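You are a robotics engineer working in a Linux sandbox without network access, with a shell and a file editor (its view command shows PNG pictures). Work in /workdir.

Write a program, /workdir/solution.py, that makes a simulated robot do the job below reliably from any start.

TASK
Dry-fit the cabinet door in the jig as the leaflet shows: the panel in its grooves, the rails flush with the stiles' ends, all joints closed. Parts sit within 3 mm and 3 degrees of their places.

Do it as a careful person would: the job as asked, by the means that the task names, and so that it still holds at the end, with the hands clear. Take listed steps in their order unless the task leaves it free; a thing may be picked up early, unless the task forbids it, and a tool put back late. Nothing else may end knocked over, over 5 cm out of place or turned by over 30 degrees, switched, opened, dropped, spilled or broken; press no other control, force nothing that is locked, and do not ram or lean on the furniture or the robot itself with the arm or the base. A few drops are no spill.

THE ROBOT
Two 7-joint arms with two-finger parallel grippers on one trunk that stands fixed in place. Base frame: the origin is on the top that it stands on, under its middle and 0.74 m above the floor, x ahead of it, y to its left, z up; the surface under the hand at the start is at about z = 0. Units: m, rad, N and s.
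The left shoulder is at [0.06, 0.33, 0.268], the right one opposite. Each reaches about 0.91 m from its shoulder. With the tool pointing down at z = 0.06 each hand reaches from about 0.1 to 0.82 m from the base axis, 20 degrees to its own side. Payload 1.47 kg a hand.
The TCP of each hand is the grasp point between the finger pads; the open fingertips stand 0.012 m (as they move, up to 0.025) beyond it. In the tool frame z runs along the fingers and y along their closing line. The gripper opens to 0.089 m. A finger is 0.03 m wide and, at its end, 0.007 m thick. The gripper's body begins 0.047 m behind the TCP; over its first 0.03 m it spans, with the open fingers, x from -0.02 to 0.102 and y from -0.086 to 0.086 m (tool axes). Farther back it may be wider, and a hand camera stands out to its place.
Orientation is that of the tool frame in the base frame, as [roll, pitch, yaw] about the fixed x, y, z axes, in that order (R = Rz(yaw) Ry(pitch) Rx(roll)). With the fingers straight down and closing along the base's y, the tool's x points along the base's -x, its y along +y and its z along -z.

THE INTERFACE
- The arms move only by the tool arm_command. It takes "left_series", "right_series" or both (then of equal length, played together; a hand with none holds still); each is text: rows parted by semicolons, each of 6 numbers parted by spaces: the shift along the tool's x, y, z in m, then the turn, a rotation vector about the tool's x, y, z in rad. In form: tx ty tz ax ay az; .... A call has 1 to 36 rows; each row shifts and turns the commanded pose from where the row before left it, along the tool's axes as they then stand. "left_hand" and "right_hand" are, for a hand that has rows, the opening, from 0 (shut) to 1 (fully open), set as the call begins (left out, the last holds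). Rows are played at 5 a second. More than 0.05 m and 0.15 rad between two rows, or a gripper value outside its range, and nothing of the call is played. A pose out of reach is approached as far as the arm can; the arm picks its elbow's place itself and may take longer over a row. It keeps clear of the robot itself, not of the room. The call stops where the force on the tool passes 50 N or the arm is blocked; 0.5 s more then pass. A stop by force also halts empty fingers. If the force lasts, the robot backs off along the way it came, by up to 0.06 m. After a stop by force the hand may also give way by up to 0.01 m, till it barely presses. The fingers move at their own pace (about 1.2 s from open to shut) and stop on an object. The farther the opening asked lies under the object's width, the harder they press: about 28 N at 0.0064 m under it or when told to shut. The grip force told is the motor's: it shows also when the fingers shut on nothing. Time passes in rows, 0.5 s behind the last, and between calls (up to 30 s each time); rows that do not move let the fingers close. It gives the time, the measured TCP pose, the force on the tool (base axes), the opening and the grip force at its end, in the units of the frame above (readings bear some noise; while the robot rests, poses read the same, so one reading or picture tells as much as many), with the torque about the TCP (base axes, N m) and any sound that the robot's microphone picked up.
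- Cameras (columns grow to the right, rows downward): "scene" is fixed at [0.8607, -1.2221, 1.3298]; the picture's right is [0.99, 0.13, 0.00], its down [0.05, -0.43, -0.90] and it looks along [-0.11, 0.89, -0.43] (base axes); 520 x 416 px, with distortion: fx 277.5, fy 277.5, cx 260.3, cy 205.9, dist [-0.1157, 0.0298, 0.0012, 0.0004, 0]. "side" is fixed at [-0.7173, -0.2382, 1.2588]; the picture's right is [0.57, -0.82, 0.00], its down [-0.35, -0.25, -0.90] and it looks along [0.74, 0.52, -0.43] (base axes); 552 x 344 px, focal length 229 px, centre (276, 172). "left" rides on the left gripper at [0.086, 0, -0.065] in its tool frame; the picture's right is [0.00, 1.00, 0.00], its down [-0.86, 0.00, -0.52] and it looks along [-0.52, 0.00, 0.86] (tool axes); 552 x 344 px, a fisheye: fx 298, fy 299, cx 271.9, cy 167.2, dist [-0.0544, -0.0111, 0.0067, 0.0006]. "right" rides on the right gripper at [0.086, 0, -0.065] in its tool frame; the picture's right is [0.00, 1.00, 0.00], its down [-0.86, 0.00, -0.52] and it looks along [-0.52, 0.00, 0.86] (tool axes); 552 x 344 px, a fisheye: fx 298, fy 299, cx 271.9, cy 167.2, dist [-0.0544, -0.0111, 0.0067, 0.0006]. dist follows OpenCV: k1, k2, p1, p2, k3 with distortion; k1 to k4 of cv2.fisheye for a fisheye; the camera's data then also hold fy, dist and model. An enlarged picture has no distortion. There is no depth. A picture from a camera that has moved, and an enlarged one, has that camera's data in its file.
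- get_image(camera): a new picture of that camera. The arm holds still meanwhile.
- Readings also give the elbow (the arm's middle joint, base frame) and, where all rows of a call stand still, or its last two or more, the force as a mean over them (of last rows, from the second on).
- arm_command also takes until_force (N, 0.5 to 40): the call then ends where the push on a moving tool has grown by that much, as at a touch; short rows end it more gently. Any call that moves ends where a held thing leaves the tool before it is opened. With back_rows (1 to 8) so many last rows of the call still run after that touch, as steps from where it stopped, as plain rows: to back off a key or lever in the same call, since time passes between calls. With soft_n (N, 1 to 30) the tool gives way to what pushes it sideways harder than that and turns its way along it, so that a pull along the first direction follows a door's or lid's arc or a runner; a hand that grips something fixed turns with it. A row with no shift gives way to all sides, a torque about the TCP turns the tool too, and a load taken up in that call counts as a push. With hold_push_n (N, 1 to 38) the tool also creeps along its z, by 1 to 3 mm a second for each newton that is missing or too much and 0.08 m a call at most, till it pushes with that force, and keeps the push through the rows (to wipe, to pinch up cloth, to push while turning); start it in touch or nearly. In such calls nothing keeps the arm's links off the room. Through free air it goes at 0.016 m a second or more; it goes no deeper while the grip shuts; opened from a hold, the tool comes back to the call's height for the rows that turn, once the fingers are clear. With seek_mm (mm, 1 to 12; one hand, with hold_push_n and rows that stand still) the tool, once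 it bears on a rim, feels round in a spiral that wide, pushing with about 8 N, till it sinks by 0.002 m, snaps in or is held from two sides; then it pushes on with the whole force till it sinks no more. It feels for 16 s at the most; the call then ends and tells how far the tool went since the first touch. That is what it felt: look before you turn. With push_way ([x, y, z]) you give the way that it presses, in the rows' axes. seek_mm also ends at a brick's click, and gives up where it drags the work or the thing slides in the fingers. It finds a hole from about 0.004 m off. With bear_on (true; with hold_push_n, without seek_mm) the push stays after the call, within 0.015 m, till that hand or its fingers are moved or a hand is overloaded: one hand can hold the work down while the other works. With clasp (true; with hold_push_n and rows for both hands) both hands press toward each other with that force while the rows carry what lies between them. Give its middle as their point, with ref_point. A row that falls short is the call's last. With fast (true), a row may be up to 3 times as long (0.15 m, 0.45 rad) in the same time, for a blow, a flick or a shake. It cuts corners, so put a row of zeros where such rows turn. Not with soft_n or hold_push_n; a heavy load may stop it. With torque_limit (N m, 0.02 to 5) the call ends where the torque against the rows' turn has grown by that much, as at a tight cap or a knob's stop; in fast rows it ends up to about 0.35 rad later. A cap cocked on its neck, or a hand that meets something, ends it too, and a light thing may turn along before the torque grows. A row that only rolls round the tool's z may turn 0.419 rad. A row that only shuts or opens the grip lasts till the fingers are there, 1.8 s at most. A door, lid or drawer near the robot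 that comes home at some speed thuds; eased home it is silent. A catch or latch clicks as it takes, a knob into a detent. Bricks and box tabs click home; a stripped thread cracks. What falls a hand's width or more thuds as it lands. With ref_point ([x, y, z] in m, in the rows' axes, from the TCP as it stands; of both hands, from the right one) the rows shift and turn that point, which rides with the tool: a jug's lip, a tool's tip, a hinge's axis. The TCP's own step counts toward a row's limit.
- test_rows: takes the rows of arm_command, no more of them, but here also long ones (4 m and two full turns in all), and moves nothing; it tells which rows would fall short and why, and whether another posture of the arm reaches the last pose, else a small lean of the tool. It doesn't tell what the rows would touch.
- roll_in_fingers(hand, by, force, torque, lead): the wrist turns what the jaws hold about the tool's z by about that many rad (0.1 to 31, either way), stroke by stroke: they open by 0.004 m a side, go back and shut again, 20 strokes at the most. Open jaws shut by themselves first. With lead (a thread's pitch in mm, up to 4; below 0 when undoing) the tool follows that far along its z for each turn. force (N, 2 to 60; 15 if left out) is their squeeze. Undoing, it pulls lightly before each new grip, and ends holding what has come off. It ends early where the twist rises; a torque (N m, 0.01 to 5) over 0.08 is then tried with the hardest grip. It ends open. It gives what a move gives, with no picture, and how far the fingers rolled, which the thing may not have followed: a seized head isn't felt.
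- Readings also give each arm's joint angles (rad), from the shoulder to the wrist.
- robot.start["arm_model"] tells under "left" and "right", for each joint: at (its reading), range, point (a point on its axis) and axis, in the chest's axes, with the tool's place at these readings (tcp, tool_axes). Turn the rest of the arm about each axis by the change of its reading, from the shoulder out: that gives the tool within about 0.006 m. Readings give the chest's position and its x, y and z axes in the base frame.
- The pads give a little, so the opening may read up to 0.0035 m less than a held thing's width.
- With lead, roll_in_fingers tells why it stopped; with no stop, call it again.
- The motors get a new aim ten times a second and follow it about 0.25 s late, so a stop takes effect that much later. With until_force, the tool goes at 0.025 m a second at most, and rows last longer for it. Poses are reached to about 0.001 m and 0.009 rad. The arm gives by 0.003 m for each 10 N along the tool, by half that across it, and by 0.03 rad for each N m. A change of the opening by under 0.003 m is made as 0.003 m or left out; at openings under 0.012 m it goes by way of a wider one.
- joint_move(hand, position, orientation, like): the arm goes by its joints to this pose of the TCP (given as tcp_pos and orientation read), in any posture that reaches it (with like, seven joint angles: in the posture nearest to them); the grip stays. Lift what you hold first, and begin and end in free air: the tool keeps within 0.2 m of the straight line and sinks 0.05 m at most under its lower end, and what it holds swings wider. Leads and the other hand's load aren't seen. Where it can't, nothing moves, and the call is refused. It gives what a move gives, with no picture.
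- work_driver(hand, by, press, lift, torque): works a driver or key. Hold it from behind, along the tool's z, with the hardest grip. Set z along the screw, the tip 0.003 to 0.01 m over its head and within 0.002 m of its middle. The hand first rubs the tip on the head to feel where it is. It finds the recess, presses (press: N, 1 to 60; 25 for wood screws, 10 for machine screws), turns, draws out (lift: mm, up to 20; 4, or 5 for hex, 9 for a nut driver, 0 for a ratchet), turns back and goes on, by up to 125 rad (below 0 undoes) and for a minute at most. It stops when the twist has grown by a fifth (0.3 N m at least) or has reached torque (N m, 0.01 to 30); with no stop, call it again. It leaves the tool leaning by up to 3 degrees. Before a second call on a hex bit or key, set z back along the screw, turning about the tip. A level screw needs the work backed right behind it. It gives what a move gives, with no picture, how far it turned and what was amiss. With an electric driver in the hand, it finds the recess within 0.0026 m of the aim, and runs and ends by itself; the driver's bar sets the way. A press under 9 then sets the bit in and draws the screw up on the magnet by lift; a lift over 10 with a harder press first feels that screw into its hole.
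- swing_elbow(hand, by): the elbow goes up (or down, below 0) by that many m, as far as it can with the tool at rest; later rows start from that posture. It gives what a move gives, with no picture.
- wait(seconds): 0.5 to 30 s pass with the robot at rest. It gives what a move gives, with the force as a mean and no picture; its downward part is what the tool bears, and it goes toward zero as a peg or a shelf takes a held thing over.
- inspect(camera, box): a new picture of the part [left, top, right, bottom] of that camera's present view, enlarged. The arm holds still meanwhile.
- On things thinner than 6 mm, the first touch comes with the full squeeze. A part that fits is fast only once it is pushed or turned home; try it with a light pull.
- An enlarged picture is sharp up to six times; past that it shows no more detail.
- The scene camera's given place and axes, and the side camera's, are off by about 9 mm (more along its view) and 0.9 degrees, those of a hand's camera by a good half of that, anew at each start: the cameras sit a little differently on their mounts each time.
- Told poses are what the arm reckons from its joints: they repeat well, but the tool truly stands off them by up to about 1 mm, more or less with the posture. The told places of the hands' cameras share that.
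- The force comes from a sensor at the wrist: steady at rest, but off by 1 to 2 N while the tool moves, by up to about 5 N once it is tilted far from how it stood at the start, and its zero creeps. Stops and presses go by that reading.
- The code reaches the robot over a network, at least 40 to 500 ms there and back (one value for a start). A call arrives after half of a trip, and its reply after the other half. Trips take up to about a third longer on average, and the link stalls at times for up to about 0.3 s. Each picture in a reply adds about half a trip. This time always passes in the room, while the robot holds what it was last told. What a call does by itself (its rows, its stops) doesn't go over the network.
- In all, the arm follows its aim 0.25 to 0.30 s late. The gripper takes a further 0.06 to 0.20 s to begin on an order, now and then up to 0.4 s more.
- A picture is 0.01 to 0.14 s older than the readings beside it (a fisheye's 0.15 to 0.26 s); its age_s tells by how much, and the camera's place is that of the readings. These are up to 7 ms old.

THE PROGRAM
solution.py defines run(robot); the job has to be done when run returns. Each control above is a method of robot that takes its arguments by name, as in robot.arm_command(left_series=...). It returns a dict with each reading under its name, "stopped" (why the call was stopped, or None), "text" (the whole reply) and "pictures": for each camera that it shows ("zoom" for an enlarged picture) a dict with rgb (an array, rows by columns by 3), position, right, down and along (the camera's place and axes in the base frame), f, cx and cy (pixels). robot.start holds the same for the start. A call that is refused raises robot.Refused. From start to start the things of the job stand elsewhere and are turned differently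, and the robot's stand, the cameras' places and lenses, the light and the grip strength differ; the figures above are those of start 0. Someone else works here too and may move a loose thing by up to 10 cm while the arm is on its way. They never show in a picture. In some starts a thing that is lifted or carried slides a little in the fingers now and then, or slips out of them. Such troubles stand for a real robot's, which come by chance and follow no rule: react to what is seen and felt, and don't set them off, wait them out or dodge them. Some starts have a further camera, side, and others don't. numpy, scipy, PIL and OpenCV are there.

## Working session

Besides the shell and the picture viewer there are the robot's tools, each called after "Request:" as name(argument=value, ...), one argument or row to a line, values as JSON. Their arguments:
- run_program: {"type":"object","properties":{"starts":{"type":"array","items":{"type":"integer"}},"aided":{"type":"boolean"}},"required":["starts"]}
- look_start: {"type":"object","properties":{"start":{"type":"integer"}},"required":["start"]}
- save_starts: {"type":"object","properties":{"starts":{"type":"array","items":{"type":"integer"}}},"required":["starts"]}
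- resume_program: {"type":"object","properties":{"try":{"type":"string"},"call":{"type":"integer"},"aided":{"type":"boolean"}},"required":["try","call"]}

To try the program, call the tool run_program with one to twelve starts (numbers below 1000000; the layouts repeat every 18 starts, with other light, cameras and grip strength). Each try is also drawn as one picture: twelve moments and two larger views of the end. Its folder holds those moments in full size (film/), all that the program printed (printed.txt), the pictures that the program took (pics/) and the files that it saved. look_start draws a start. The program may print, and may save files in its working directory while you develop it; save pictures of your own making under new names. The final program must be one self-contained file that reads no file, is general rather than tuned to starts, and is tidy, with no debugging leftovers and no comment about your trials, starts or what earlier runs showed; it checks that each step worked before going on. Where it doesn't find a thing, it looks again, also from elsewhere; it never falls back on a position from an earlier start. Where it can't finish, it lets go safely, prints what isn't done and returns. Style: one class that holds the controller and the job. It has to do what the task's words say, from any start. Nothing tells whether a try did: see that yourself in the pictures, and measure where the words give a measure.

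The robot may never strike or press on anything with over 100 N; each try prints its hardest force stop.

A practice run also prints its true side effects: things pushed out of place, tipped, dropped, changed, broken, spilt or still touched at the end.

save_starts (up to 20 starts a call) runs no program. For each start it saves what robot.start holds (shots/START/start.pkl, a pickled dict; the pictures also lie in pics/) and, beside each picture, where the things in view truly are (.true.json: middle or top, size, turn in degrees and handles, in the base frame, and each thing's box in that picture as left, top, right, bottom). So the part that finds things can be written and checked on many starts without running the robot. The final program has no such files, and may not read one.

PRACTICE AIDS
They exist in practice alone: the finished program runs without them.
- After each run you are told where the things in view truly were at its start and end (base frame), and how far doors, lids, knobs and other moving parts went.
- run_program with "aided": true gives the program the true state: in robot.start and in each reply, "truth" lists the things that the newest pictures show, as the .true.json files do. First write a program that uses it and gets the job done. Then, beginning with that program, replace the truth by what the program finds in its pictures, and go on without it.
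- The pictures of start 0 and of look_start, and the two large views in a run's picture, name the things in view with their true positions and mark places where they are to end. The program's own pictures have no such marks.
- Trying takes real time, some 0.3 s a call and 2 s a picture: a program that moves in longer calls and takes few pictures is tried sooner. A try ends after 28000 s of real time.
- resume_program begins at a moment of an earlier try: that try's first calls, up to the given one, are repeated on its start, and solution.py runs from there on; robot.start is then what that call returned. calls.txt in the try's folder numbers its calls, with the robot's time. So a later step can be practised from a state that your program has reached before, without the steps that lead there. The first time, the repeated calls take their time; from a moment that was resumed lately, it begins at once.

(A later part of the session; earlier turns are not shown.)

View /workdir/runs/044_start308/film.png

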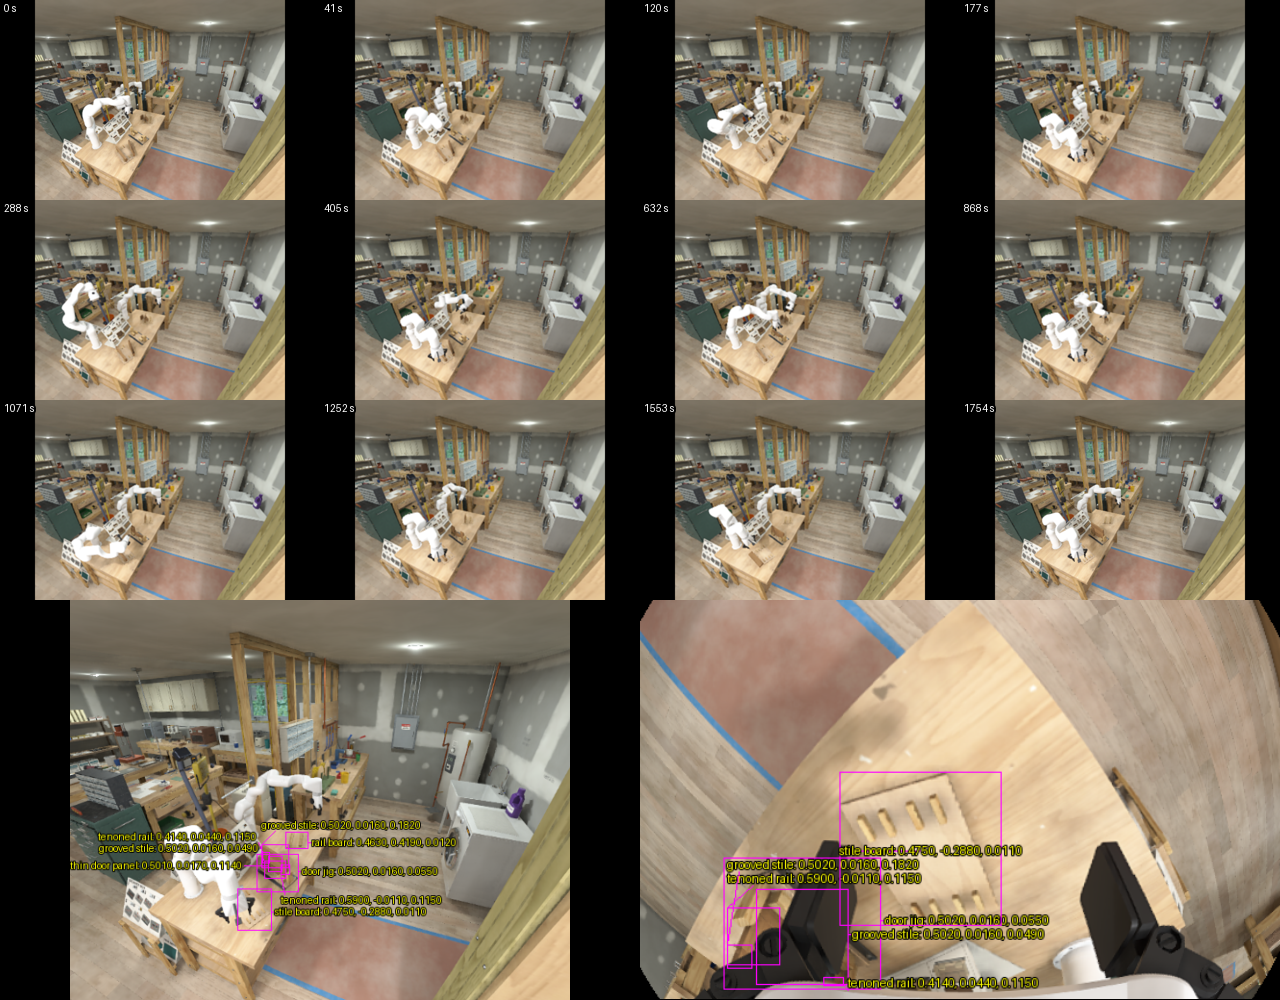

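```bash
cd /workdir && ls runs/044_start308 | head; cat runs/044_start3*/calls.txt | sed -E 's/^[0-9]+ [0-9.]+ s //' | sed -E 's/[0-9.-]+/N/g' | sort | uniq -c | sort -rn | head -30; echo; cat runs/041_start203/calls.txt | sed -E 's/^[0-9]+ [0-9.]+ s //' | sed -E 's/[0-9.-]+/N/g' | sort | uniq -c | sort -rn | head -30
```

```text
calls.txt
film
film.png
pics
printed.txt
solution.py
   4373 arm_command
   1570 swing_elbow
   1140 inspect
   1022 wait

   1078 arm_command
    555 swing_elbow
    201 wait
    195 inspect
```

```bash
cd /workdir && sed -n 1,140p solution.py
```

```text
"""Dry-fit a cabinet door upright in its jig: bottom stile, two rails, panel, top stile.

Poses are 4 x 4 matrices in the base frame. Lengths are in m; shapes are drawn up in mm.
"""
import itertools
from functools import partial
from types import SimpleNamespace as Record

import cv2
import numpy as np
from scipy.spatial import ConvexHull
from scipy.spatial.distance import cdist
from scipy.spatial.transform import Rotation


def frame(shift=(0, 0, 0), turn=(0, 0, 0)):
    """Pose from a shift and a turn, given as a rotation vector or matrix."""
    pose = np.eye(4)
    pose[:3, :3] = turn if np.ndim(turn) == 2 else Rotation.from_rotvec(turn).as_matrix()
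    pose[:3, 3] = shift
    return pose


def motion(pose):
    """Shift and rotation vector of a pose, or of a stack of poses."""
    turn = Rotation.from_matrix(pose[..., :3, :3]).as_rotvec()
    return np.concatenate([pose[..., :3, 3], turn], -1)


def moved(pose, points):
    """Points carried by a pose, or by each of a stack of poses."""
    return points @ np.swapaxes(pose[..., :3, :3], -1, -2) + pose[..., None, :3, 3]


def length(vectors):
    return np.sqrt(np.einsum('...i,...i', vectors, vectors))


def unit(vectors):
    return vectors / (length(vectors)[..., None] + 1e-12)


inverse = np.linalg.inv


class DoorFitter:
    OTHER = {'left': 'right', 'right': 'left'}
    DOWN = np.diag([-1.0, 1, -1])
    SHEET = frame([0, -0.0965, 0.007], [-np.pi / 6, 0, 0])
    SPAN = 0.094  # the panel, from one long edge to the other
    # How far a fit may shift and turn a thing, a camera on its mount, or the camera for one view.
    ON_BENCH = np.array([0.01, 0.01, 0, 0, 0, 0.05])
    LOOSE = np.array([0.005, 0.005, 0.005, 0.1, 0.1, 0.1])
    AT_HAND = np.array([0.001, 0.001, 0.001, 0.001, 0.001, 0.001])
    IN_GRIP = np.array([0.004, 0.0005, 0.004, 0.004, 0.08, 0.004])
    ON_MOUNT = np.array([0.006, 0.006, 0.012, 0.012, 0.012, 0.012])
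    IN_VIEW = np.array([0.0015, 0.0015, 0.0015, 0.005, 0.005, 0.005])

    def __init__(self, robot):
        self.robot, self.state = robot, robot.start
        self.troubles = RuntimeError, ValueError, robot.Refused
        self.random = np.random.default_rng(0)
        self.hand_shapes, self.at_rest, self.relooks, self.bench_views = {}, None, 0, []
        self.arms = {hand: self.build_arm(hand) for hand in self.OTHER}
        self.jig = Record(name='jig', shape=self.jig_shape(), pose=None)
        self.wall = Record(name='rod over the left arm', shape=self.room_shape(), pose=None)
        self.leaflet = Record(name='leaflet', shape=self.leaflet_shape(), pose=None)
        self.bench = Record(shape=self.shape([self.block(0, 800, -700, 800, -50, 0)], 0.5), pose=np.eye(4))
        self.door_height, self.last_seen = 0.11, None
        self.boards = {hand: Record(kind=Record(name='board'), shape=shape, pose=None, home=None)
                       for hand, shape in zip(('right', 'left'), self.board_shapes())}
        self.stile, self.rail, self.panel = self.part_kinds()
        self.loose, self.fitted = [], []
        # The parts' places in the leaflet's order, and the heights over them at which a part is lined up.
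        seats = [('bottom stile', self.stile, frame([0, 0, 0.0485]), [0.095]),
                 ('first rail', self.rail, frame([0.0918, 0, 0.115]), [0.048, 0.014]),
                 ('second rail', self.rail, frame([-0.0918, 0, 0.115], [0, 0, np.pi]), [0.048, 0.014]),
                 ('panel', self.panel, frame([0, 0, 0.114]), [0.099]),
                 ('top stile', self.stile, frame([0, 0, 0.1815], [np.pi, 0, 0]), [0.015])]
        self.seats = [Record(name=name, kind=kind, in_jig=pose, stages=stages, part=None)
                      for name, kind, pose, stages in seats]

    # ------------------------------------------------------------------ shapes

    @staticmethod
    def prism(outline, axis, low, high):
        """The two end faces of a convex outline drawn out along an axis."""
        return np.array([np.insert(np.array(outline, float), axis, end, axis=1) for end in (low, high)]) / 1000

    def block(self, x0, x1, y0, y1, z0, z1):
        return self.prism([(x0, y0), (x1, y0), (x1, y1), (x0, y1)], 2, z0, z1)

    def shape(self, prisms, step=0.004):
        """A solid of prisms: its faces' planes and points along its sharp edges, with their directions."""
        planes = [np.unique(ConvexHull(p.reshape(-1, 3)).equations.round(7), axis=0) for p in prisms]
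        points, ways = [], []
        for ends in prisms:
            for a, b in [*zip(*ends), *zip(ends.reshape(-1, 3), np.roll(ends, 1, 1).reshape(-1, 3))]:
                count = max(1, round(length(b - a) / step))
                points += list(np.linspace(a, b, 2 * count + 1)[1::2])
                ways += [unit(b - a)] * count
        shape = Record(planes=planes, corners=np.vstack([p.reshape(-1, 3) for p in prisms]))
        points, ways = np.array(points), np.array(ways)
        across = unit(np.cross(ways, [0.53, 0.61, 0.59]))
        angles = np.linspace(0, 2 * np.pi, 72, endpoint=False)[:, None, None]
        ring = points + 2e-4 * (np.cos(angles) * across + np.sin(angles) * np.cross(ways, across))
        filled = (self.depth(shape, ring) < 1e-6).mean(0)
        sharp = (np.abs(filled - 0.5) > 0.03) & (filled < 0.97)
        shape.points, shape.ways = points[sharp], ways[sharp]
        shape.low, shape.high = shape.corners.min(0), shape.corners.max(0)
        return shape

    @staticmethod
    def depth(shape, points):
        """How far points lie outside a shape, at least; negative inside."""
        flat = points.reshape(-1, 3).T
        return np.min([(p[:, :3] @ flat + p[:, 3:]).max(0) for p in shape.planes], 0).reshape(points.shape[:-1])

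    @staticmethod
    def hidden(thing, eye, points):
        """Which points the thing hides from the eye."""
        local = moved(inverse(thing.pose), np.vstack([eye, points]))
        hidden = np.zeros(len(points), bool)
        for planes in thing.shape.planes:
            rate = planes[:, :3] @ (local[1:] - local[0]).T + 1e-12
            cut = -(planes[:, :3] @ local[0] + planes[:, 3] + 2e-4)[:, None] / rate
            hidden |= np.where(rate < 0, cut, 0).max(0) < np.where(rate > 0, cut, 1).min(0)
        return hidden

    def jig_shape(self):
        """Steel plate, wooden base, two end posts and four cheeks; x runs along the door."""
        prisms = [self.block(-145, 145, -70, 70, 0, 8), self.block(-145, 145, -50, 50, 8, 20)]
        for a in (1, -1):
            post = np.array([(121, 20), (145, 20), (145, 110), (125, 110), (121, 102)])
            cheek = np.array([(10, 20), (40, 20), (40, 50), (13, 50), (10, 45.7)])
            prisms.append(self.prism(post * [a, 1], 1, -19, 19))
            prisms += [self.prism(cheek * [b, 1], 0, 50 * a, 110 * a) for b in (1, -1)]
        return self.shape(prisms, 0.006)

    def board_shapes(self):
```

```bash
cd /workdir && grep -il -E 'lean|upper arm' runs/041_start*/* 2>/dev/null | head; grep -i -E 'lean|upper' runs/041_start203/printed.txt | head -5 | cut -c1-300; cat runs/041_start203/calls.txt | sed -n 1305,1313p
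```

```text
runs/041_start201/log.txt
runs/041_start201/pics.pkl
runs/041_start201/solution.py
runs/041_start202/log.txt
runs/041_start202/pics.pkl
runs/041_start202/solution.py
runs/041_start203/log.txt
runs/041_start203/pics.pkl
runs/041_start203/printed.txt
runs/041_start203/solution.py
!! 1310 arm_command the left upper arm leant on something, up to 55 N [1.742, 0.815, -1.484, 2.138, 0.552, 1.428, -0.817]
!! 1311 arm_command the left upper arm leant on something, up to 57 N [1.742, 0.815, -1.497, 2.133, 0.538, 1.438, -0.81]
!! 1312 arm_command the left upper arm leant on something, up to 55 N [1.744, 0.871, -1.534, 2.122, 0.571, 1.477, -0.846]
1305 2825.8 s arm_command
1306 2827.0 s wait
1307 2835.1 s arm_command
1308 2842.7 s arm_command
1309 2843.6 s arm_command
1310 2848.4 s arm_command
1311 2849.7 s arm_command
1312 2851.8 s arm_command
1313 2854.2 s arm_command
```

```bash
cd /workdir && grep -n -i -E "leant|'text'|stopped|hardest" solution.py | head -20; grep -n -E "leant|hardest|!!" src/*.py dev/*.py dev/build 2>/dev/null | head -20 | cut -c1-240
```

```text
536:        """Take the tool from where it stands through the poses. Returns why it stopped early, or None."""
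546:            if self.state['stopped']:
547:                return self.state['stopped']
dev/collect1.py:10:                if 'leant' in l or 'stopped' in l: print(n, l[:150], o.get('left_joint angles'), o.get('right_joint angles'))
dev/main.py:7:    except AssertionError: print('!! call limit')
dev/main.py:8:    except Exception: print('!!', traceback.format_exc().replace('\n', '\n!! '))
dev/main.py:13:        if any(k in l for k in ('!!', 'Setback', 'Giving', 'fitted', 'drag ', 'tidied', 'nudged')) and 'held thing' not in l:
dev/main.py:14:            shown += 'leant' in l
dev/main.py:15:            if shown < 5 or 'leant' not in l: builtins.print(l[:130 if '!!' in l else 85])
dev/resume.py:11:    except AssertionError: print('!! call limit')
dev/resume.py:12:    except Exception: print('!!', traceback.format_exc().replace('\n', '\n!! '))
dev/resume.py:17:        if any(k in l for k in ('!!', 'Setback', 'Giving', 'fitted', 'drag ', 'tidied', 'nudged')) and 'held thing' not in l:
dev/resume.py:18:            shown += 'leant' in l
dev/resume.py:19:            if shown < 5 or 'leant' not in l: builtins.print(l[:130 if '!!' in l else 85])
dev/stress.py:11:            follow(hand, path[:max(2, int(share * len(path)))]); print('!! let go', f.arms[hand].load.kind.name, round(share, 2), f.tool(hand)[:3, 3])
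dev/stress.py:18:    except AssertionError: print('!! call limit')
dev/stress.py:19:    except Exception: print('!!', traceback.format_exc().replace('\n', '\n!! '))
dev/stress.py:24:        if any(k in l for k in ('!!', 'Setback', 'Giving', 'fitted', 'drag ', 'stand up', 'tidied')) and 'held thing' not in l:
dev/stress.py:25:            shown += 'leant' in l
dev/stress.py:26:            if shown < 5 or 'leant' not in l: builtins.print(l[:130 if '!!' in l else 85])
dev/t_contacts.py:7:    E=re.findall(r'!! (\d+) \w+ the (\w+) ([\w ]+) leant on something, up to (\d+) N (\[.*\])',open(d+'/log.txt').read())
dev/watch.py:22:                if 'leant' in l or ('stopped' in l and 'until_force' not in k): print('!!', s.n, n, l[:130], o.get(('left' if 'left' in l or 'left_series' in k else 'right') + '_joint angles'))
```

```bash
cd /workdir && cat dev/build dev/final; ls dev src
```

```text
#!/bin/sh
cd /workdir && cat src/*.py dev/watch.py dev/${1:-main}.py > solution.py && python3 -m py_compile solution.py
#!/bin/sh
cd /workdir && { cat src/*.py | grep -v '#D$'; printf '\n\ndef run(robot):\n    DoorFitter(robot).run()\n'; } > solution.py && python3 -m py_compile solution.py
dev:
arm_nodes.npy
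base0.py
build
bycall.py
coll.py
collect1.py
collect2.py
collect3.py
ctl.py
ctl2.py
ed.py
esc.py
exp.py
fake.py
final
fitarm.py
fitjig.py
kin.py
lay.py
main.py
meas.py
mkexp.py
mkresume.py
mont.py
off.py
pics.py
pk.py
py
resume.py
scenes
sil.py
stress.py
stub.py
t_berths.py
t_carry.py
t_contacts.py
t_drop.py
t_esc.py
t_esc2.py
t_esc3.py
t_fake.py
t_find.py
t_flip.py
t_g3.py
t_g4.py
t_groove.py
t_groove2.py
t_hull.py
t_path.py
t_plan.py
t_reach.py
t_resc.py
t_rise.py
t_sim.py
t_tmp.py
t_wall.py
tr.py
tri.py
vis.py
watch.py

src:
00_head.py
10_shape.py
20_arm.py
30_look.py
40_fit.py
45_find.py
50_grasp.py
60_handle.py
70_job.py
80_run.py
```

```bash
cd /workdir && cat dev/main.py dev/watch.py && dev/build main
```

```text
import builtins, io, traceback
LOG = io.StringIO()
def print(*a, **k): builtins.print(*a, file=LOG, **k)
def run(robot):
    w = Watch(robot); f = w.f = DoorFitter(w)
    try: f.run()
    except AssertionError: print('!! call limit')
    except Exception: print('!!', traceback.format_exc().replace('\n', '\n!! '))
    w.save(); open('log.txt', 'w').write(LOG.getvalue())
    pickle.dump(dict(snap=snap(f), state=w.last), open('end.pkl', 'wb'))
    shown = 0
    for l in LOG.getvalue().split('\n'):
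        if any(k in l for k in ('!!', 'Setback', 'Giving', 'fitted', 'drag ', 'tidied', 'nudged')) and 'held thing' not in l:
            shown += 'leant' in l
            if shown < 5 or 'leant' not in l: builtins.print(l[:130 if '!!' in l else 85])


import pickle, time
np.set_printoptions(precision=4, suppress=True, linewidth=170)
import traceback
MAX_CALLS = 2200
def pack(p): return p and {k: (v.name if k == 'kind' else vars(v) if k == 'grasp' else v) for k, v in vars(p).items() if k != 'shape'}
def snap(f): return dict(jig=f.jig.pose, leaf=f.leaflet.pose, wall=f.wall.pose, boards={h: b.pose for h, b in f.boards.items()}, bhome=f.boards['left'].home, arms={h: (a.mount.pose, a.rest, pack(a.load)) for h, a in f.arms.items()}, loose=[pack(p) for p in f.loose], seats=[pack(t.part) for t in f.seats])
def unsnap(f, S):
    def unpack(d): return d and Record(**{**d, 'kind': getattr(f, d['kind']), 'shape': getattr(f, d['kind']).shape, 'grasp': Record(**d.get('grasp', {}))})
    f.jig.pose, f.leaflet.pose, f.wall.pose = S['jig'], S['leaf'], S['wall']; f.loose = [unpack(d) for d in S['loose']]
    for h, a in f.arms.items(): f.boards[h].pose = S['boards'][h]; a.mount.pose, a.rest, a.load = *S['arms'][h][:2], unpack(S['arms'][h][2])
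    for t, d in zip(f.seats, S['seats']): t.part = unpack(d)
    f.boards['left'].home = S.get('bhome'); f.jig.pose is None or f.lay_out_seats()
class Watch:
    def __init__(s, r): s.r = r; s.start = r.start; s.Refused = r.Refused; s.pics = []; s.trace = []; s.n = 0; s.tag = ''
    def __getattr__(s, n):
        def f(**k):
            assert s.n < MAX_CALLS
            o = getattr(s.r, n)(**k); s.n += 1
            for l in o['text'].split('\n'):
                if 'leant' in l or ('stopped' in l and 'until_force' not in k): print('!!', s.n, n, l[:130], o.get(('left' if 'left' in l or 'left_series' in k else 'right') + '_joint angles'))
            if n == 'inspect':
                c = dict(o['pictures']['zoom']); c.update(hand=k['camera'], state=s.last, call=s.n, tag=s.tag, truth=o.get('truth')); c['snap'] = snap(s.f); c['stack'] = [fr.name for fr in traceback.extract_stack()[-9:-2]]; s.pics.append(c); print(f'<{len(s.pics) - 1}>', end='')
            else: s.last = {a: b for a, b in o.items() if a not in ('pictures', 'text', 'truth')}; s.trace.append((s.n, n, s.last, [fr.name for fr in traceback.extract_stack()[-7:-1]]))
            return o
        return f
    def save(s): pickle.dump(s.trace, open('trace.pkl', 'wb')); pickle.dump(s.pics, open('pics.pkl', 'wb')); print('cpu', round(time.process_time()), 'calls', s.n, 'pics', len(s.pics))
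def mm(T): return '[' + ' '.join(f'{v:.1f}' for v in 1000 * motion(T)[:3]) + '|' + ' '.join(f'{v:.0f}' for v in 1000 * motion(T)[3:]) + ']'
def show(h, pose):
    T = pose @ h.grasp.pose
    return f"{h.hand[0]} w{h.grasp.width*1000:.0f} o{[round(o*1000) for o in h.openings]} t{np.round(h.grasp.touch*1000).astype(int)} lean{np.degrees(np.arccos(min(1,-T[2,2]))):.0f} c{h.cost:.0f}"
```

Request:
run_program(
  starts=[312,313,314,315,316,317,318,319,320,321,322,323],
)

```text
start 312: the program ran to its end; ended at 1567 s after 654 calls; force stops 0; side effects: none; picture: runs/045_start312/film.png
truly, at the start (base frame, m): door jig middle [0.446, 0.035, 0.055], turned 142.0 degrees; grooved stile middle [0.511, -0.151, 0.029], turned 175.0 degrees; tenoned rail middle [0.359, 0.338, 0.047], turned 43.0 degrees; tenoned rail middle [0.613, 0.275, 0.047], turned 58.0 degrees; thin door panel middle [0.42, 0.349, 0.056], turned 82.0 degrees; grooved stile middle [0.505, -0.344, 0.038], turned -171.0 degrees; leaflet middle [0.165, 0.003, 0.133], turned 87.0 degrees; stile board middle [0.499, -0.31, 0.011], turned 99.0 degrees
truly, at the end (base frame, m): door jig middle [0.446, 0.035, 0.055], turned 142.0 degrees; grooved stile middle [0.446, 0.035, 0.049], turned 143.0 degrees; tenoned rail middle [0.519, -0.021, 0.115], turned 143.0 degrees; tenoned rail middle [0.374, 0.09, 0.115], turned -38.0 degrees; thin door panel middle [0.446, 0.034, 0.114], turned 142.0 degrees; grooved stile middle [0.446, 0.035, 0.182], turned -38.0 degrees; stile board middle [0.499, -0.31, 0.011], turned 99.0 degrees; rail board middle [0.463, 0.343, 0.012], turned 82.0 degrees
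truly, parts that move: work light head turns from 0 (shut) to 60 (open) degrees: 0 at the start, 0 to 0 on the way, 0 at the end
The door is dry-fitted.

start 313: the program ran to its end; ended at 1563 s after 637 calls; force stops 0; side effects: none; picture: runs/045_start313/film.png
truly, at the start (base frame, m): door jig middle [0.477, -0.062, 0.055], turned 173.0 degrees; grooved stile middle [0.485, -0.388, 0.029], turned 167.0 degrees; tenoned rail middle [0.604, 0.239, 0.047], turned -56.0 degrees; tenoned rail middle [0.491, 0.42, 0.042], turned -86.0 degrees; thin door panel middle [0.456, 0.387, 0.056], turned 94.0 degrees; grooved stile middle [0.547, -0.285, 0.038], turned -177.0 degrees; leaflet middle [0.169, 0.016, 0.133], turned 88.0 degrees; stile board middle [0.545, -0.25, 0.011], turned 93.0 degrees; rail board middle [0.505, 0.39, 0.012], turned 94.0 degrees
truly, at the end (base frame, m): door jig middle [0.477, -0.062, 0.055], turned 173.0 degrees; grooved stile middle [0.478, -0.062, 0.049], turned 173.0 degrees; tenoned rail middle [0.386, -0.051, 0.115], turned -7.0 degrees; tenoned rail middle [0.569, -0.074, 0.115], turned 173.0 degrees; thin door panel middle [0.478, -0.062, 0.114], turned -7.0 degrees; grooved stile middle [0.477, -0.062, 0.182], turned 173.0 degrees; rail board middle [0.504, 0.39, 0.012], turned 94.0 degrees; stile board middle [0.545, -0.25, 0.011], turned 93.0 degrees
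The door is dry-fitted.

start 314: the program ran to its end; ended at 4688 s after 2200 calls; force stops 0; side effects: none; picture: runs/045_start314/film.png
truly, at the start (base frame, m): door jig middle [0.499, 0.01, 0.055], turned 126.0 degrees; grooved stile middle [0.542, -0.356, 0.029], turned 179.0 degrees; tenoned rail middle [0.628, 0.252, 0.047], turned 96.0 degrees; tenoned rail middle [0.406, 0.293, 0.047], turned 24.0 degrees; thin door panel middle [0.432, 0.387, 0.056], turned 112.0 degrees; grooved stile middle [0.47, -0.284, 0.038], turned -177.0 degrees; leaflet middle [0.208, 0.033, 0.133], turned 89.0 degrees; rail board middle [0.473, 0.404, 0.012], turned 112.0 degrees; stile board middle [0.468, -0.249, 0.011], turned 93.0 degrees
truly, at the end (base frame, m): door jig middle [0.498, 0.009, 0.055], turned 127.0 degrees; grooved stile middle [0.499, 0.008, 0.049], turned -53.0 degrees; tenoned rail middle [0.553, -0.065, 0.115], turned 127.0 degrees; tenoned rail middle [0.443, 0.083, 0.115], turned -53.0 degrees; thin door panel middle [0.497, 0.01, 0.114], turned 127.0 degrees; grooved stile middle [0.498, 0.01, 0.182], turned 127.0 degrees; rail board middle [0.476, 0.544, 0.012], turned 113.0 degrees; stile board middle [0.467, -0.252, 0.011], turned 94.0 degrees
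410 Setback: the bottom stile does not go in.
465 Setback: the stile slipped out of the right hand.
781 Setback: the panel slipped out of the left hand.
1024 Setback: the panel does not go in.
   drag left board [0.473 0.403 0.   ] to [0.473 0.543] 0.0 2 [-0.  0. -1.] 0.048 2
   drag left panel [0.363 0.463 0.008] to [0.41 0.36] -0.0 2 [-0.1 -0.  -1. ] 0.0 4
   nudged None [0.6 -0.4 0.4|-5 -4 0]
   drag left panel [0.406 0.377 0.003] to [0.565 0.132] -0.05 19 [ 0.3 -0.3 -0.9] 0.0
   drag left panel [0.535 0.12  0.013] to [0.61 0.1 ] 0.0 2 [-0.5 -0.5 -0.7] 0.0 21
   nudged stopped in row 3 (left hand): the force on the tool changed by as much as w
   drag left panel [0.535 0.119 0.012] to [0.61 0.1 ] -0.0 2 [-0.5 -0.5 -0.7] 0.0 21
   nudged stopped in row 3 (left hand): the force on the tool changed by as much as w
   drag left panel [0.535 0.119 0.013] to [0.61 0.08] 0.0 2 [-0.5 -0.5 -0.7] 0.0 21
   nudged None [-0.4 0.1 -1.0|-3 -1 1]
   drag right panel [0.541 0.118 0.009] to [0.61 0.1 ] -0.0 2 [ 0.   0.1 -1. ] 0.0 4
   nudged None [0.8 -0.4 0.2|-6 -4 -2]
   drag left panel [0.576 0.089 0.007] to [0.53 0.2 ] -0.0 2 [ 0.1 -0.1 -1. ] 0.0 2
   nudged None [-0.7 -0.4 -0.6|-0 3 1]
   drag right panel [0.518 0.184 0.003] to [0.553 0.148] -0.03 5 [ 0.1  0.1 -1. ] 0.0
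<357><358>!! call limit

start 315: the program ran to its end; ended at 2307 s after 994 calls; force stops 0; side effects: none; picture: runs/045_start315/film.png
truly, at the start (base frame, m): door jig middle [0.478, 0.121, 0.055], turned 172.0 degrees; grooved stile middle [0.551, -0.152, 0.035], turned 46.0 degrees; tenoned rail middle [0.531, 0.495, 0.047], turned -42.0 degrees; tenoned rail middle [0.357, 0.276, 0.015], turned 1.0 degrees; thin door panel middle [0.418, 0.355, 0.056], turned 90.0 degrees; grooved stile middle [0.524, -0.296, 0.038], turned 175.0 degrees; leaflet middle [0.197, 0.014, 0.133], turned 92.0 degrees; rail board middle [0.463, 0.355, 0.012], turned 90.0 degrees; stile board middle [0.527, -0.261, 0.011], turned 85.0 degrees
truly, at the end (base frame, m): door jig middle [0.478, 0.121, 0.055], turned 172.0 degrees; grooved stile middle [0.478, 0.121, 0.049], turned -8.0 degrees; tenoned rail middle [0.57, 0.108, 0.115], turned 171.0 degrees; tenoned rail middle [0.387, 0.135, 0.115], turned -8.0 degrees; thin door panel middle [0.478, 0.121, 0.114], turned -8.0 degrees; grooved stile middle [0.478, 0.121, 0.182], turned 172.0 degrees; rail board middle [0.463, 0.355, 0.012], turned 90.0 degrees; stile board middle [0.527, -0.261, 0.011], turned 85.0 degrees
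truly, parts that move: work light head turns from 0 (shut) to 60 (open) degrees: 0 at the start, 0 to 0 on the way, 0 at the end
296 Setback: the rail slipped out of the left hand.
399 Setback: the rail slipped out of the right hand.
720 Setback: the rail slipped out of the left hand.
The door is dry-fitted.

start 316: the program ran to its end; ended at 1200 s after 547 calls; force stops 0; side effects: none; picture: runs/045_start316/film.png
truly, at the start (base frame, m): door jig middle [0.551, 0.03, 0.055], turned -65.0 degrees; grooved stile middle [0.482, -0.264, 0.038], turned -160.0 degrees; tenoned rail middle [0.363, 0.28, 0.047], turned -108.0 degrees; tenoned rail middle [0.495, 0.459, 0.047], turned -151.0 degrees; thin door panel middle [0.443, 0.351, 0.056], turned 86.0 degrees; grooved stile middle [0.506, -0.329, 0.038], turned -160.0 degrees; leaflet middle [0.206, -0.017, 0.133], turned 86.0 degrees; stile board middle [0.494, -0.296, 0.011], turned 110.0 degrees
truly, at the end (base frame, m): door jig middle [0.551, 0.03, 0.055], turned -65.0 degrees; grooved stile middle [0.551, 0.029, 0.049], turned -65.0 degrees; tenoned rail middle [0.512, 0.113, 0.115], turned -65.0 degrees; tenoned rail middle [0.591, -0.053, 0.115], turned 115.0 degrees; thin door panel middle [0.552, 0.029, 0.114], turned -64.0 degrees; grooved stile middle [0.551, 0.03, 0.182], turned -65.0 degrees; rail board middle [0.486, 0.348, 0.012], turned 86.0 degrees; stile board middle [0.494, -0.296, 0.011], turned 110.0 degrees
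The door is dry-fitted.

start 317: the program ran to its end; ended at 1458 s after 644 calls; force stops 0; side effects: none; picture: runs/045_start317/film.png
truly, at the start (base frame, m): 
truly, at the end (base frame, m): door jig middle [0.548, 0.066, 0.055], turned -64.0 degrees; grooved stile middle [0.548, 0.066, 0.049], turned -64.0 degrees; tenoned rail middle [0.589, -0.016, 0.115], turned 116.0 degrees; tenoned rail middle [0.507, 0.149, 0.115], turned -63.0 degrees; thin door panel middle [0.549, 0.066, 0.114], turned -64.0 degrees; grooved stile middle [0.548, 0.066, 0.182], turned -64.0 degrees; rail board middle [0.495, 0.367, 0.012], turned 87.0 degrees; stile board middle [0.517, -0.296, 0.011], turned 94.0 degrees
The door is dry-fitted.

start 318: the program ran to its end; ended at 1353 s after 585 calls; force stops 0; side effects: none; picture: runs/045_start318/film.png
truly, at the start (base frame, m): door jig middle [0.526, -0.018, 0.055], turned 176.0 degrees; grooved stile middle [0.524, -0.247, 0.038], turned -180.0 degrees; tenoned rail middle [0.567, 0.222, 0.047], turned 179.0 degrees; tenoned rail middle [0.599, 0.528, 0.01], turned -45.0 degrees; thin door panel middle [0.425, 0.409, 0.056], turned 85.0 degrees; grooved stile middle [0.524, -0.317, 0.038], turned -180.0 degrees; leaflet middle [0.196, -0.036, 0.133], turned 81.0 degrees; stile board middle [0.524, -0.282, 0.011], turned 90.0 degrees; rail board middle [0.469, 0.405, 0.012], turned 85.0 degrees
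truly, at the end (base frame, m): door jig middle [0.526, -0.018, 0.055], turned 176.0 degrees; grooved stile middle [0.527, -0.018, 0.049], turned 176.0 degrees; tenoned rail middle [0.435, -0.011, 0.115], turned -4.0 degrees; tenoned rail middle [0.618, -0.024, 0.115], turned 176.0 degrees; thin door panel middle [0.526, -0.018, 0.114], turned -4.0 degrees; grooved stile middle [0.526, -0.018, 0.182], turned 176.0 degrees; rail board middle [0.468, 0.405, 0.012], turned 85.0 degrees; stile board middle [0.524, -0.282, 0.011], turned 90.0 degrees
The door is dry-fitted.

start 319: the program ran to its end; ended at 2977 s after 1324 calls; force stops 0; side effects: none; picture: runs/045_start319/film.png
truly, at the start (base frame, m): 
truly, at the end (base frame, m): door jig middle [0.515, -0.064, 0.055], turned -2.0 degrees; grooved stile middle [0.516, -0.064, 0.049], turned 178.0 degrees; tenoned rail middle [0.423, -0.06, 0.115], turned -3.0 degrees; tenoned rail middle [0.607, -0.068, 0.115], turned 177.0 degrees; thin door panel middle [0.515, -0.064, 0.114], turned -2.0 degrees; grooved stile middle [0.516, -0.064, 0.182], turned 178.0 degrees; rail board middle [0.484, 0.379, 0.012], turned 87.0 degrees; stile board middle [0.478, -0.291, 0.011], turned 96.0 degrees
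428 Setback: the rail slipped out of the right hand.
790 Setback: the panel does not go in.
The door is dry-fitted.

start 320: the program ran to its end; ended at 1366 s after 729 calls; force stops 0; side effects: none; picture: runs/045_start320/film.png
truly, at the start (base frame, m): door jig middle [0.455, 0.03, 0.055], turned 117.0 degrees; grooved stile middle [0.518, -0.375, 0.033], turned 19.0 degrees; tenoned rail middle [0.373, 0.409, 0.047], turned -56.0 degrees; tenoned rail middle [0.475, 0.237, 0.015], turned 140.0 degrees; thin door panel middle [0.445, 0.36, 0.056], turned 90.0 degrees; grooved stile middle [0.524, -0.279, 0.038], turned 173.0 degrees; leaflet middle [0.186, -0.047, 0.133], turned 86.0 degrees; stile board middle [0.528, -0.244, 0.011], turned 83.0 degrees; rail board middle [0.49, 0.36, 0.012], turned 90.0 degrees
truly, at the end (base frame, m): door jig middle [0.455, 0.03, 0.055], turned 117.0 degrees; grooved stile middle [0.455, 0.031, 0.049], turned 117.0 degrees; tenoned rail middle [0.414, 0.112, 0.115], turned -63.0 degrees; tenoned rail middle [0.497, -0.052, 0.115], turned 117.0 degrees; thin door panel middle [0.455, 0.029, 0.114], turned -63.0 degrees; grooved stile middle [0.455, 0.031, 0.182], turned -63.0 degrees; rail board middle [0.49, 0.36, 0.012], turned 90.0 degrees; stile board middle [0.528, -0.244, 0.011], turned 83.0 degrees
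The door is dry-fitted.

start 321: the program ran to its end; ended at 1982 s after 798 calls; force stops 0; side effects: none; picture: runs/045_start321/film.png
truly, at the start (base frame, m): 
truly, at the end (base frame, m): door jig middle [0.525, 0.055, 0.055], turned -123.0 degrees; grooved stile middle [0.525, 0.055, 0.049], turned -123.0 degrees; tenoned rail middle [0.575, 0.133, 0.115], turned -123.0 degrees; tenoned rail middle [0.475, -0.023, 0.115], turned 57.0 degrees; thin door panel middle [0.524, 0.054, 0.114], turned 57.0 degrees; grooved stile middle [0.525, 0.055, 0.182], turned -123.0 degrees; stile board middle [0.486, -0.339, 0.011], turned 88.0 degrees; rail board middle [0.463, 0.378, 0.012], turned 75.0 degrees
641 Setback: the stile slipped out of the right hand.
The door is dry-fitted.

start 322: the program ran to its end; ended at 5150 s after 2200 calls; force stops 0; side effects: none; picture: runs/045_start322/film.png
truly, at the start (base frame, m): door jig middle [0.455, 0.062, 0.055], turned 92.0 degrees; grooved stile middle [0.435, -0.13, 0.029], turned -2.0 degrees; tenoned rail middle [0.36, 0.395, 0.047], turned -65.0 degrees; tenoned rail middle [0.588, 0.302, 0.047], turned -149.0 degrees; thin door panel middle [0.44, 0.372, 0.056], turned 90.0 degrees; grooved stile middle [0.485, -0.311, 0.038], turned 166.0 degrees; rail board middle [0.485, 0.372, 0.012], turned 90.0 degrees; leaflet middle [0.177, -0.046, 0.133], turned 87.0 degrees
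truly, at the end (base frame, m): door jig middle [0.555, 0.065, 0.055], turned 93.0 degrees; grooved stile middle [0.446, -0.012, 0.01], turned 92.0 degrees; tenoned rail middle [0.549, 0.156, 0.067], turned -86.0 degrees; tenoned rail middle [0.56, -0.027, 0.067], turned 94.0 degrees; thin door panel middle [0.555, 0.064, 0.067], turned 93.0 degrees; grooved stile middle [0.345, 0.061, 0.029], turned 93.0 degrees; leaflet middle [0.175, -0.046, 0.133], turned 87.0 degrees; stile board middle [0.494, -0.277, 0.011], turned 75.0 degrees
635 Setback: the left arm has no room to work.
   drag out r w19 o[35] t[-72   0  16] lean45 c16 [ 0.4594 -0.0179  0.0285]
   drag right stile [ 0.46  -0.017  0.028] to [0.41 0.  ] 0.0 2 [-0.1 -0.  -1. ] 0.08
1698 Setback: the stile is no longer where it was.
2138 Setback: the bottom stile does not go in.
!! call limit

start 323: the program ran to its end; ended at 1200 s after 540 calls; force stops 0; side effects: none; picture: runs/045_start323/film.png
truly, at the start (base frame, m): door jig middle [0.475, -0.006, 0.055], turned -169.0 degrees; grooved stile middle [0.442, -0.203, 0.037], turned -30.0 degrees; tenoned rail middle [0.631, 0.34, 0.047], turned 99.0 degrees; tenoned rail middle [0.513, 0.494, 0.047], turned -170.0 degrees; thin door panel middle [0.444, 0.301, 0.056], turned 65.0 degrees; grooved stile middle [0.476, -0.323, 0.038], turned 175.0 degrees; stile board middle [0.479, -0.288, 0.011], turned 85.0 degrees; leaflet middle [0.198, 0.042, 0.133], turned 88.0 degrees; rail board middle [0.484, 0.282, 0.012], turned 65.0 degrees
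truly, at the end (base frame, m): door jig middle [0.475, -0.006, 0.055], turned -169.0 degrees; grooved stile middle [0.476, -0.006, 0.049], turned 11.0 degrees; tenoned rail middle [0.385, -0.024, 0.115], turned 11.0 degrees; tenoned rail middle [0.566, 0.012, 0.115], turned -169.0 degrees; thin door panel middle [0.475, -0.006, 0.114], turned 11.0 degrees; grooved stile middle [0.475, -0.006, 0.182], turned -169.0 degrees; stile board middle [0.479, -0.289, 0.011], turned 85.0 degrees; rail board middle [0.484, 0.282, 0.012], turned 65.0 degrees
The door is dry-fitted.
```

```bash
cd /workdir; cut -c1-230 runs/045_start322/log.txt | head -120
```

```text
<0><1><2><3>calibrate right 0.79 [0.4554 0.0622 1.6083]
<4><5>find leaflet 0.75 [ 0.1769 -0.0473  1.5202]
<6><7><8>find rod over the left arm 0.71 [-0.0006  0.5215 -0.0018]
<9><10>find leaflet 0.74 [ 0.206  -0.0596  1.5201]
<11><12>find leaflet 0.7 [ 0.175  -0.0453  1.5215]
<13><14><15><16>calibrate left 0.81 [0.4569 0.0608 1.6231]
<17><18><19><20>   find stile [0.34, 0.32, 0.23]
   find stile [0.34, 0.32, 0.23]
   find panel [0.79, 0.79, 0.79]
   find rail [0.77, 0.77, 0.77]
   find rail [0.77, 0.77, 0.77]
<21><22><23><24>   find stile [0.84, 0.84, 0.84]
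   find stile [0.72, 0.64, 0.59]
<25><26><27>   examine stile 0.84 [-0.2 0.3 -0.5|5 2 -0]
298 bottom stile l w19 o[45, 45] t[24  0  9] lean15 c5 None
<28>   sight left 0.58 [-0.6 1.6 0.0|-0 -0 1]
<29>   sight left 0.62 [0.1 -0.7 -0.0|0 -0 1]
   gripped 0.0189 [0.1, -0.3, 0.5] [0.0 0.2 0.1|2 -2 -1]
   weight stile 1.7 False
<30><31>   gauge 0.79 [0.21, 0.19] slip [-0.1 -0.8 -0.0|0 4 3] off [-0.1 -0.2 29.8|3 5 7]
<32><33>   gauge 0.81 [0.27, 0.19] slip [-0.6 -0.5 -0.9|-1 3 1] off [0.4 -0.6 -0.2|3 4 -3]
   lower 0 0 [-1.4 0.5 5.0|-1 0 2] [0.4, 0.4, -1.6] [-0.1, 0.05, 0.02] False
<34><35>   check bottom stile 0.36 [0.5 -0.2 -2.1|0 1 0]
<36><37><38>   examine rail 0.81 [-2.4 0.3 -0.3|-1 -1 0]
355 first rail l w19 o[45, 45] t[  0   0 -17] lean0 c5 None
<39>   sight left 0.76 [0.4 -0.4 0.0|-0 -0 -0]
<40>   sight left 0.79 [0.1 -0.1 -0.2|-0 -0 0]
   gripped 0.0192 [0.6, -0.2, 0.7] [0.1 -0.4 1.4|6 3 -3]
   weight rail 0.9 False
<41><42>   gauge 0.75 [0.25, 0.21] slip [2.1 -0.5 -2.4|-2 9 -2] off [3.2 0.2 -31.4|-6 10 -4]
<43><44>   gauge 0.83 [0.26, 0.19] slip [-2.1 0.0 0.4|1 -10 -3] off [-2.2 -1.0 1.3|4 -9 2]
<45><46>   gauge 0.74 [0.24, 0.22] slip [2.7 -0.1 -0.2|-1 8 -2] off [2.3 -0.2 -0.7|-5 10 -1]
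<47><48>   gauge 0.77 [0.24, 0.2] slip [-0.9 0.4 0.1|0 12 -2] off [-1.7 0.1 -33.8|5 10 -2]
<49><50>   gauge 0.76 [0.25, 0.21] slip [1.9 -0.1 1.0|-1 -28 -1] off [3.6 -0.2 0.6|-9 -25 -1]
<51><52>   gauge 0.75 [0.28, 0.22] slip [0.1 0.1 0.2|-1 2 -1] off [0.1 0.2 -0.0|2 -1 -3]
   lower 0 0 [0.2 -0.0 5.6|2 -1 4] [0.4, 0.3, 0.0] [-0.05, 0.06, 0.0] False
<53><54>   check first rail 0.46 [-0.4 -0.0 -0.0|0 6 0]
<55><56><57>   examine rail 0.84 [1.8 1.1 -1.0|-1 0 7]
471 second rail l w19 o[45, 45] t[  9   0 -15] lean30 c10 None
<58>   sight left 0.73 [0.3 -1.7 0.1|0 -0 -0]
<59>   sight left 0.8 [0.2 0.9 -0.2|0 -0 -0]
   gripped 0.0189 [0.2, -0.4, 0.5] [0.1 -0.4 0.6|-3 8 -3]
   weight rail 0.5 False
<60><61>   gauge 0.77 [0.27, 0.19] slip [-1.3 -1.3 -0.5|0 -7 -2] off [-0.9 -1.8 -83.6|4 -9 1]
<62><63>   gauge 0.8 [0.28, 0.2] slip [1.3 -0.6 0.0|1 -4 -2] off [1.9 -0.2 0.1|-5 -3 -3]
<64><65>   gauge 0.77 [0.28, 0.2] slip [-1.1 -0.2 -0.3|0 -0 -1] off [-0.9 0.2 -33.6|-5 -2 -3]
<66><67>   gauge 0.85 [0.26, 0.2] slip [0.0 0.1 0.4|0 4 -1] off [-0.3 0.3 -0.5|5 -2 8]
   lower 0 0 [2.8 0.3 3.6|-4 0 1] [0.0, 0.3, 0.1] [-0.1, 0.0, 0.0] False
<68><69>   check second rail 0.48 [-2.1 -0.0 0.1|0 2 0]
<70><71><72>   examine panel 0.81 [1.7 -0.2 1.2|5 2 1]
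563 panel l w6 o[32, 32] t[ 22   0 -28] lean15 c9 None
<73>   sight left 0.8 [0.1 -1.8 0.1|-0 -0 0]
<74>   sight left 0.72 [-0.1 0.2 -0.3|0 0 -0]
   gripped 0.006 [-0.2, 0.0, 0.4] [0.5 -0.6 1.5|2 6 4]
   weight panel 1.2 False
<75><76>   gauge 0.74 [0.31, 0.21] slip [-3.0 -1.0 -4.4|-1 -3 -8] off [-2.8 -2.5 -35.1|-1 -1 -5]
<77><78>   gauge 0.79 [0.26, 0.21] slip [0.3 -0.1 -1.1|0 -6 -2] off [-0.2 -0.3 -2.0|-1 -7 -7]
   lower 0 0 [-1.2 -0.0 -5.4|-3 5 2] [-0.8, 0.6, 2.1] [0.01, -0.03, -0.02] True
<79><80>   gauge 0.51 [0.25, 0.22] slip [0.3 0.0 -0.8|0 -2 -0] short 5.1
<81><82>   gauge 0.65 [0.32, 0.16] slip [-3.3 0.1 -11.9|-0 -657 -2] off [-2.7 -0.4 -37.3|-3 -649 1]
635 Setback: the left arm has no room to work.
<83><84><85><86><87><88>calibrate right 0.81 [0.5555 0.0646 1.6238]
<89><90>   check bottom stile 0.37 [-0.1 0.0 -0.0|-0 0 -0]
   check first rail 0.22 [-0.6 -0.0 -0.3|0 6 0]
   check second rail 0.34 [-0.7 0.0 -1.3|-0 3 0]
<91><92>   check first rail 0.21 [0.7 -0.0 0.1|0 5 0]
   check second rail 0.31 [-0.4 -0.0 -1.7|0 -3 0]
<93><94><95><96>   find panel [0.57, 0.56, 0.55]
   find rail [0.63, 0.48, 0.48]
   find rail [0.48, 0.48, 0.47]
<97><98><99>   find panel [0.42, 0.42, 0.4]
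   find rail [0.74, 0.74, 0.68]
   find rail [0.68, 0.62, 0.6]
<100><101><102><103>   find panel [0.47, 0.46, 0.4]
   find rail [0.73, 0.73, 0.73]
   find rail [0.3, 0.18, 0.15]
<104><105><106><107>   find stile [0.84, 0.84, 0.84]
   find panel [0.31, 0.27, 0.22]
   find rail [0.31, 0.3, 0.22]
<108><109><110><111>   find stile [0.74, 0.74, 0.74]
   find panel [0.32, 0.32, 0.31]
   find rail [0.36, 0.23, 0.22]
<112><113><114><115>   find stile [0.85, 0.85, 0.85]
   find panel [0.39, 0.36, 0.35]
   find rail [0.36, 0.25, 0.17]
<116><117><118><119>   find panel [0.67, 0.67, 0.67]
   find rail [0.74, 0.65, 0.63]
<120><121><122>   examine rail 0.87 [-0.8 0.2 -0.6|0 -2 1]
926 first rail l w19 o[45, 45] t[  0   0 -17] lean0 c5 None
<123>   sight left 0.59 [0.2 -1.8 0.1|-0 0 -0]
<124>   sight left 0.63 [0.7 0.0 0.2|0 -0 -0]
   gripped 0.0189 [-0.6, 0.3, 0.6] [-0.5 -0.7 1.0|-3 -5 3]
   weight rail 0.6 False
<125><126>   gauge 0.79 [0.71, 0.77] slip [1.6 -0.7 -1.7|-1 -1 -4] off [2.8 0.3 -30.2|5 1 2]
<127><128>   gauge 0.84 [0.73, 0.76] slip [-0.0 0.1 0.1|-0 6 -2] off [0.2 0.3 -0.9|-3 9 0]
<129><130>   gauge 0.84 [0.72, 0.77] slip [0.2 0.1 0.0|1 1 -1] off [0.4 0.3 -34.2|-4 0 -1]
<131><132>   gauge 0.84 [0.75, 0.78] slip [0.6 -0.2 0.4|1 5 -2] off [-0.3 -0.2 0.7|6 5 -2]
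   lower 0 0 [0.5 -0.2 4.2|0 5 7] [0.0, 0.1, -0.5] [-0.01, -0.01, 0.02] False
<133><134>   check first rail 0.36 [0.4 0.0 -0.1|-0 -5 -0]
<135><136><137>   examine rail 0.83 [-0.8 -2.1 -0.1|-17 -5 -2]
1007 second rail r w19 o[45, 45] t[  0   0 -17] lean1 c5 None
<138>   sight right 0.71 [0.9 0.2 0.2|0 0 0]
<139>   sight right 0.74 [0.2 0.3 -0.3|0 0 0]
   gripped 0.0189 [-1.7, 0.0, 0.4] [-0.3 -1.1 0.7|1 -0 7]
   weight rail 0.7 False
<140><141>   gauge 0.77 [0.86, 0.74] slip [1.0 -0.0 -2.4|3 12 3] off [0.9 0.5 -82.9|-1 14 5]
<142><143>   gauge 0.81 [0.84, 0.74] slip [-0.9 -0.0 0.6|1 -1 2] off [-1.4 -0.6 1.1|-0 -3 -1]
<144><145>   gauge 0.81 [0.85, 0.75] slip [-0.1 -0.3 -0.0|0 -0 1] off [-0.3 0.3 -33.7|0 -2 -0]
<146><147>   gauge 0.8 [0.83, 0.74] slip [0.4 0.1 0.3|0 8 1] off [0.3 -0.1 -0.6|0 7 1]
   lower 0 0 [0.9 -0.1 4.8|0 -2 1] [-1.1, 0.2, -0.4] [-0.04, -0.15, -0.02] False
<148><149>   check second rail 0.36 [0.2 0.1 0.0|-0 2 0]
<150><151><152>   examine panel 0.79 [-0.5 1.1 -6.3|48 -12 -3]
1090 panel l w6 o[32, 32] t[  0   0 -29] lean0 c7 None
<153>   sight left 0.8 [-0.2 0.6 -0.1|0 0 0]
<154>   sight left 0.78 [0.2 -0.0 -0.0|-0 0 0]
   gripped 0.006 [-1.3, 0.3, 0.8] [0.6 0.1 -0.1|-1 1 2]
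   weight panel 0.7 False
<155><156>   gauge 0.63 [0.7, 0.79] slip [0.2 0.2 -1.0|-1 -6 0] off [0.5 0.0 -31.9|-0 -6 7]
<157><158>   gauge 0.59 [0.71, 0.79] slip [-0.6 0.1 -0.5|-2 4 -1] off [-0.4 0.0 -0.6|1 6 -2]
   lower 0 0 [0.3 -0.3 4.4|-1 -6 7] [-0.8, 0.1, -0.1] [-0.01, -0.13, 0.01] False
```

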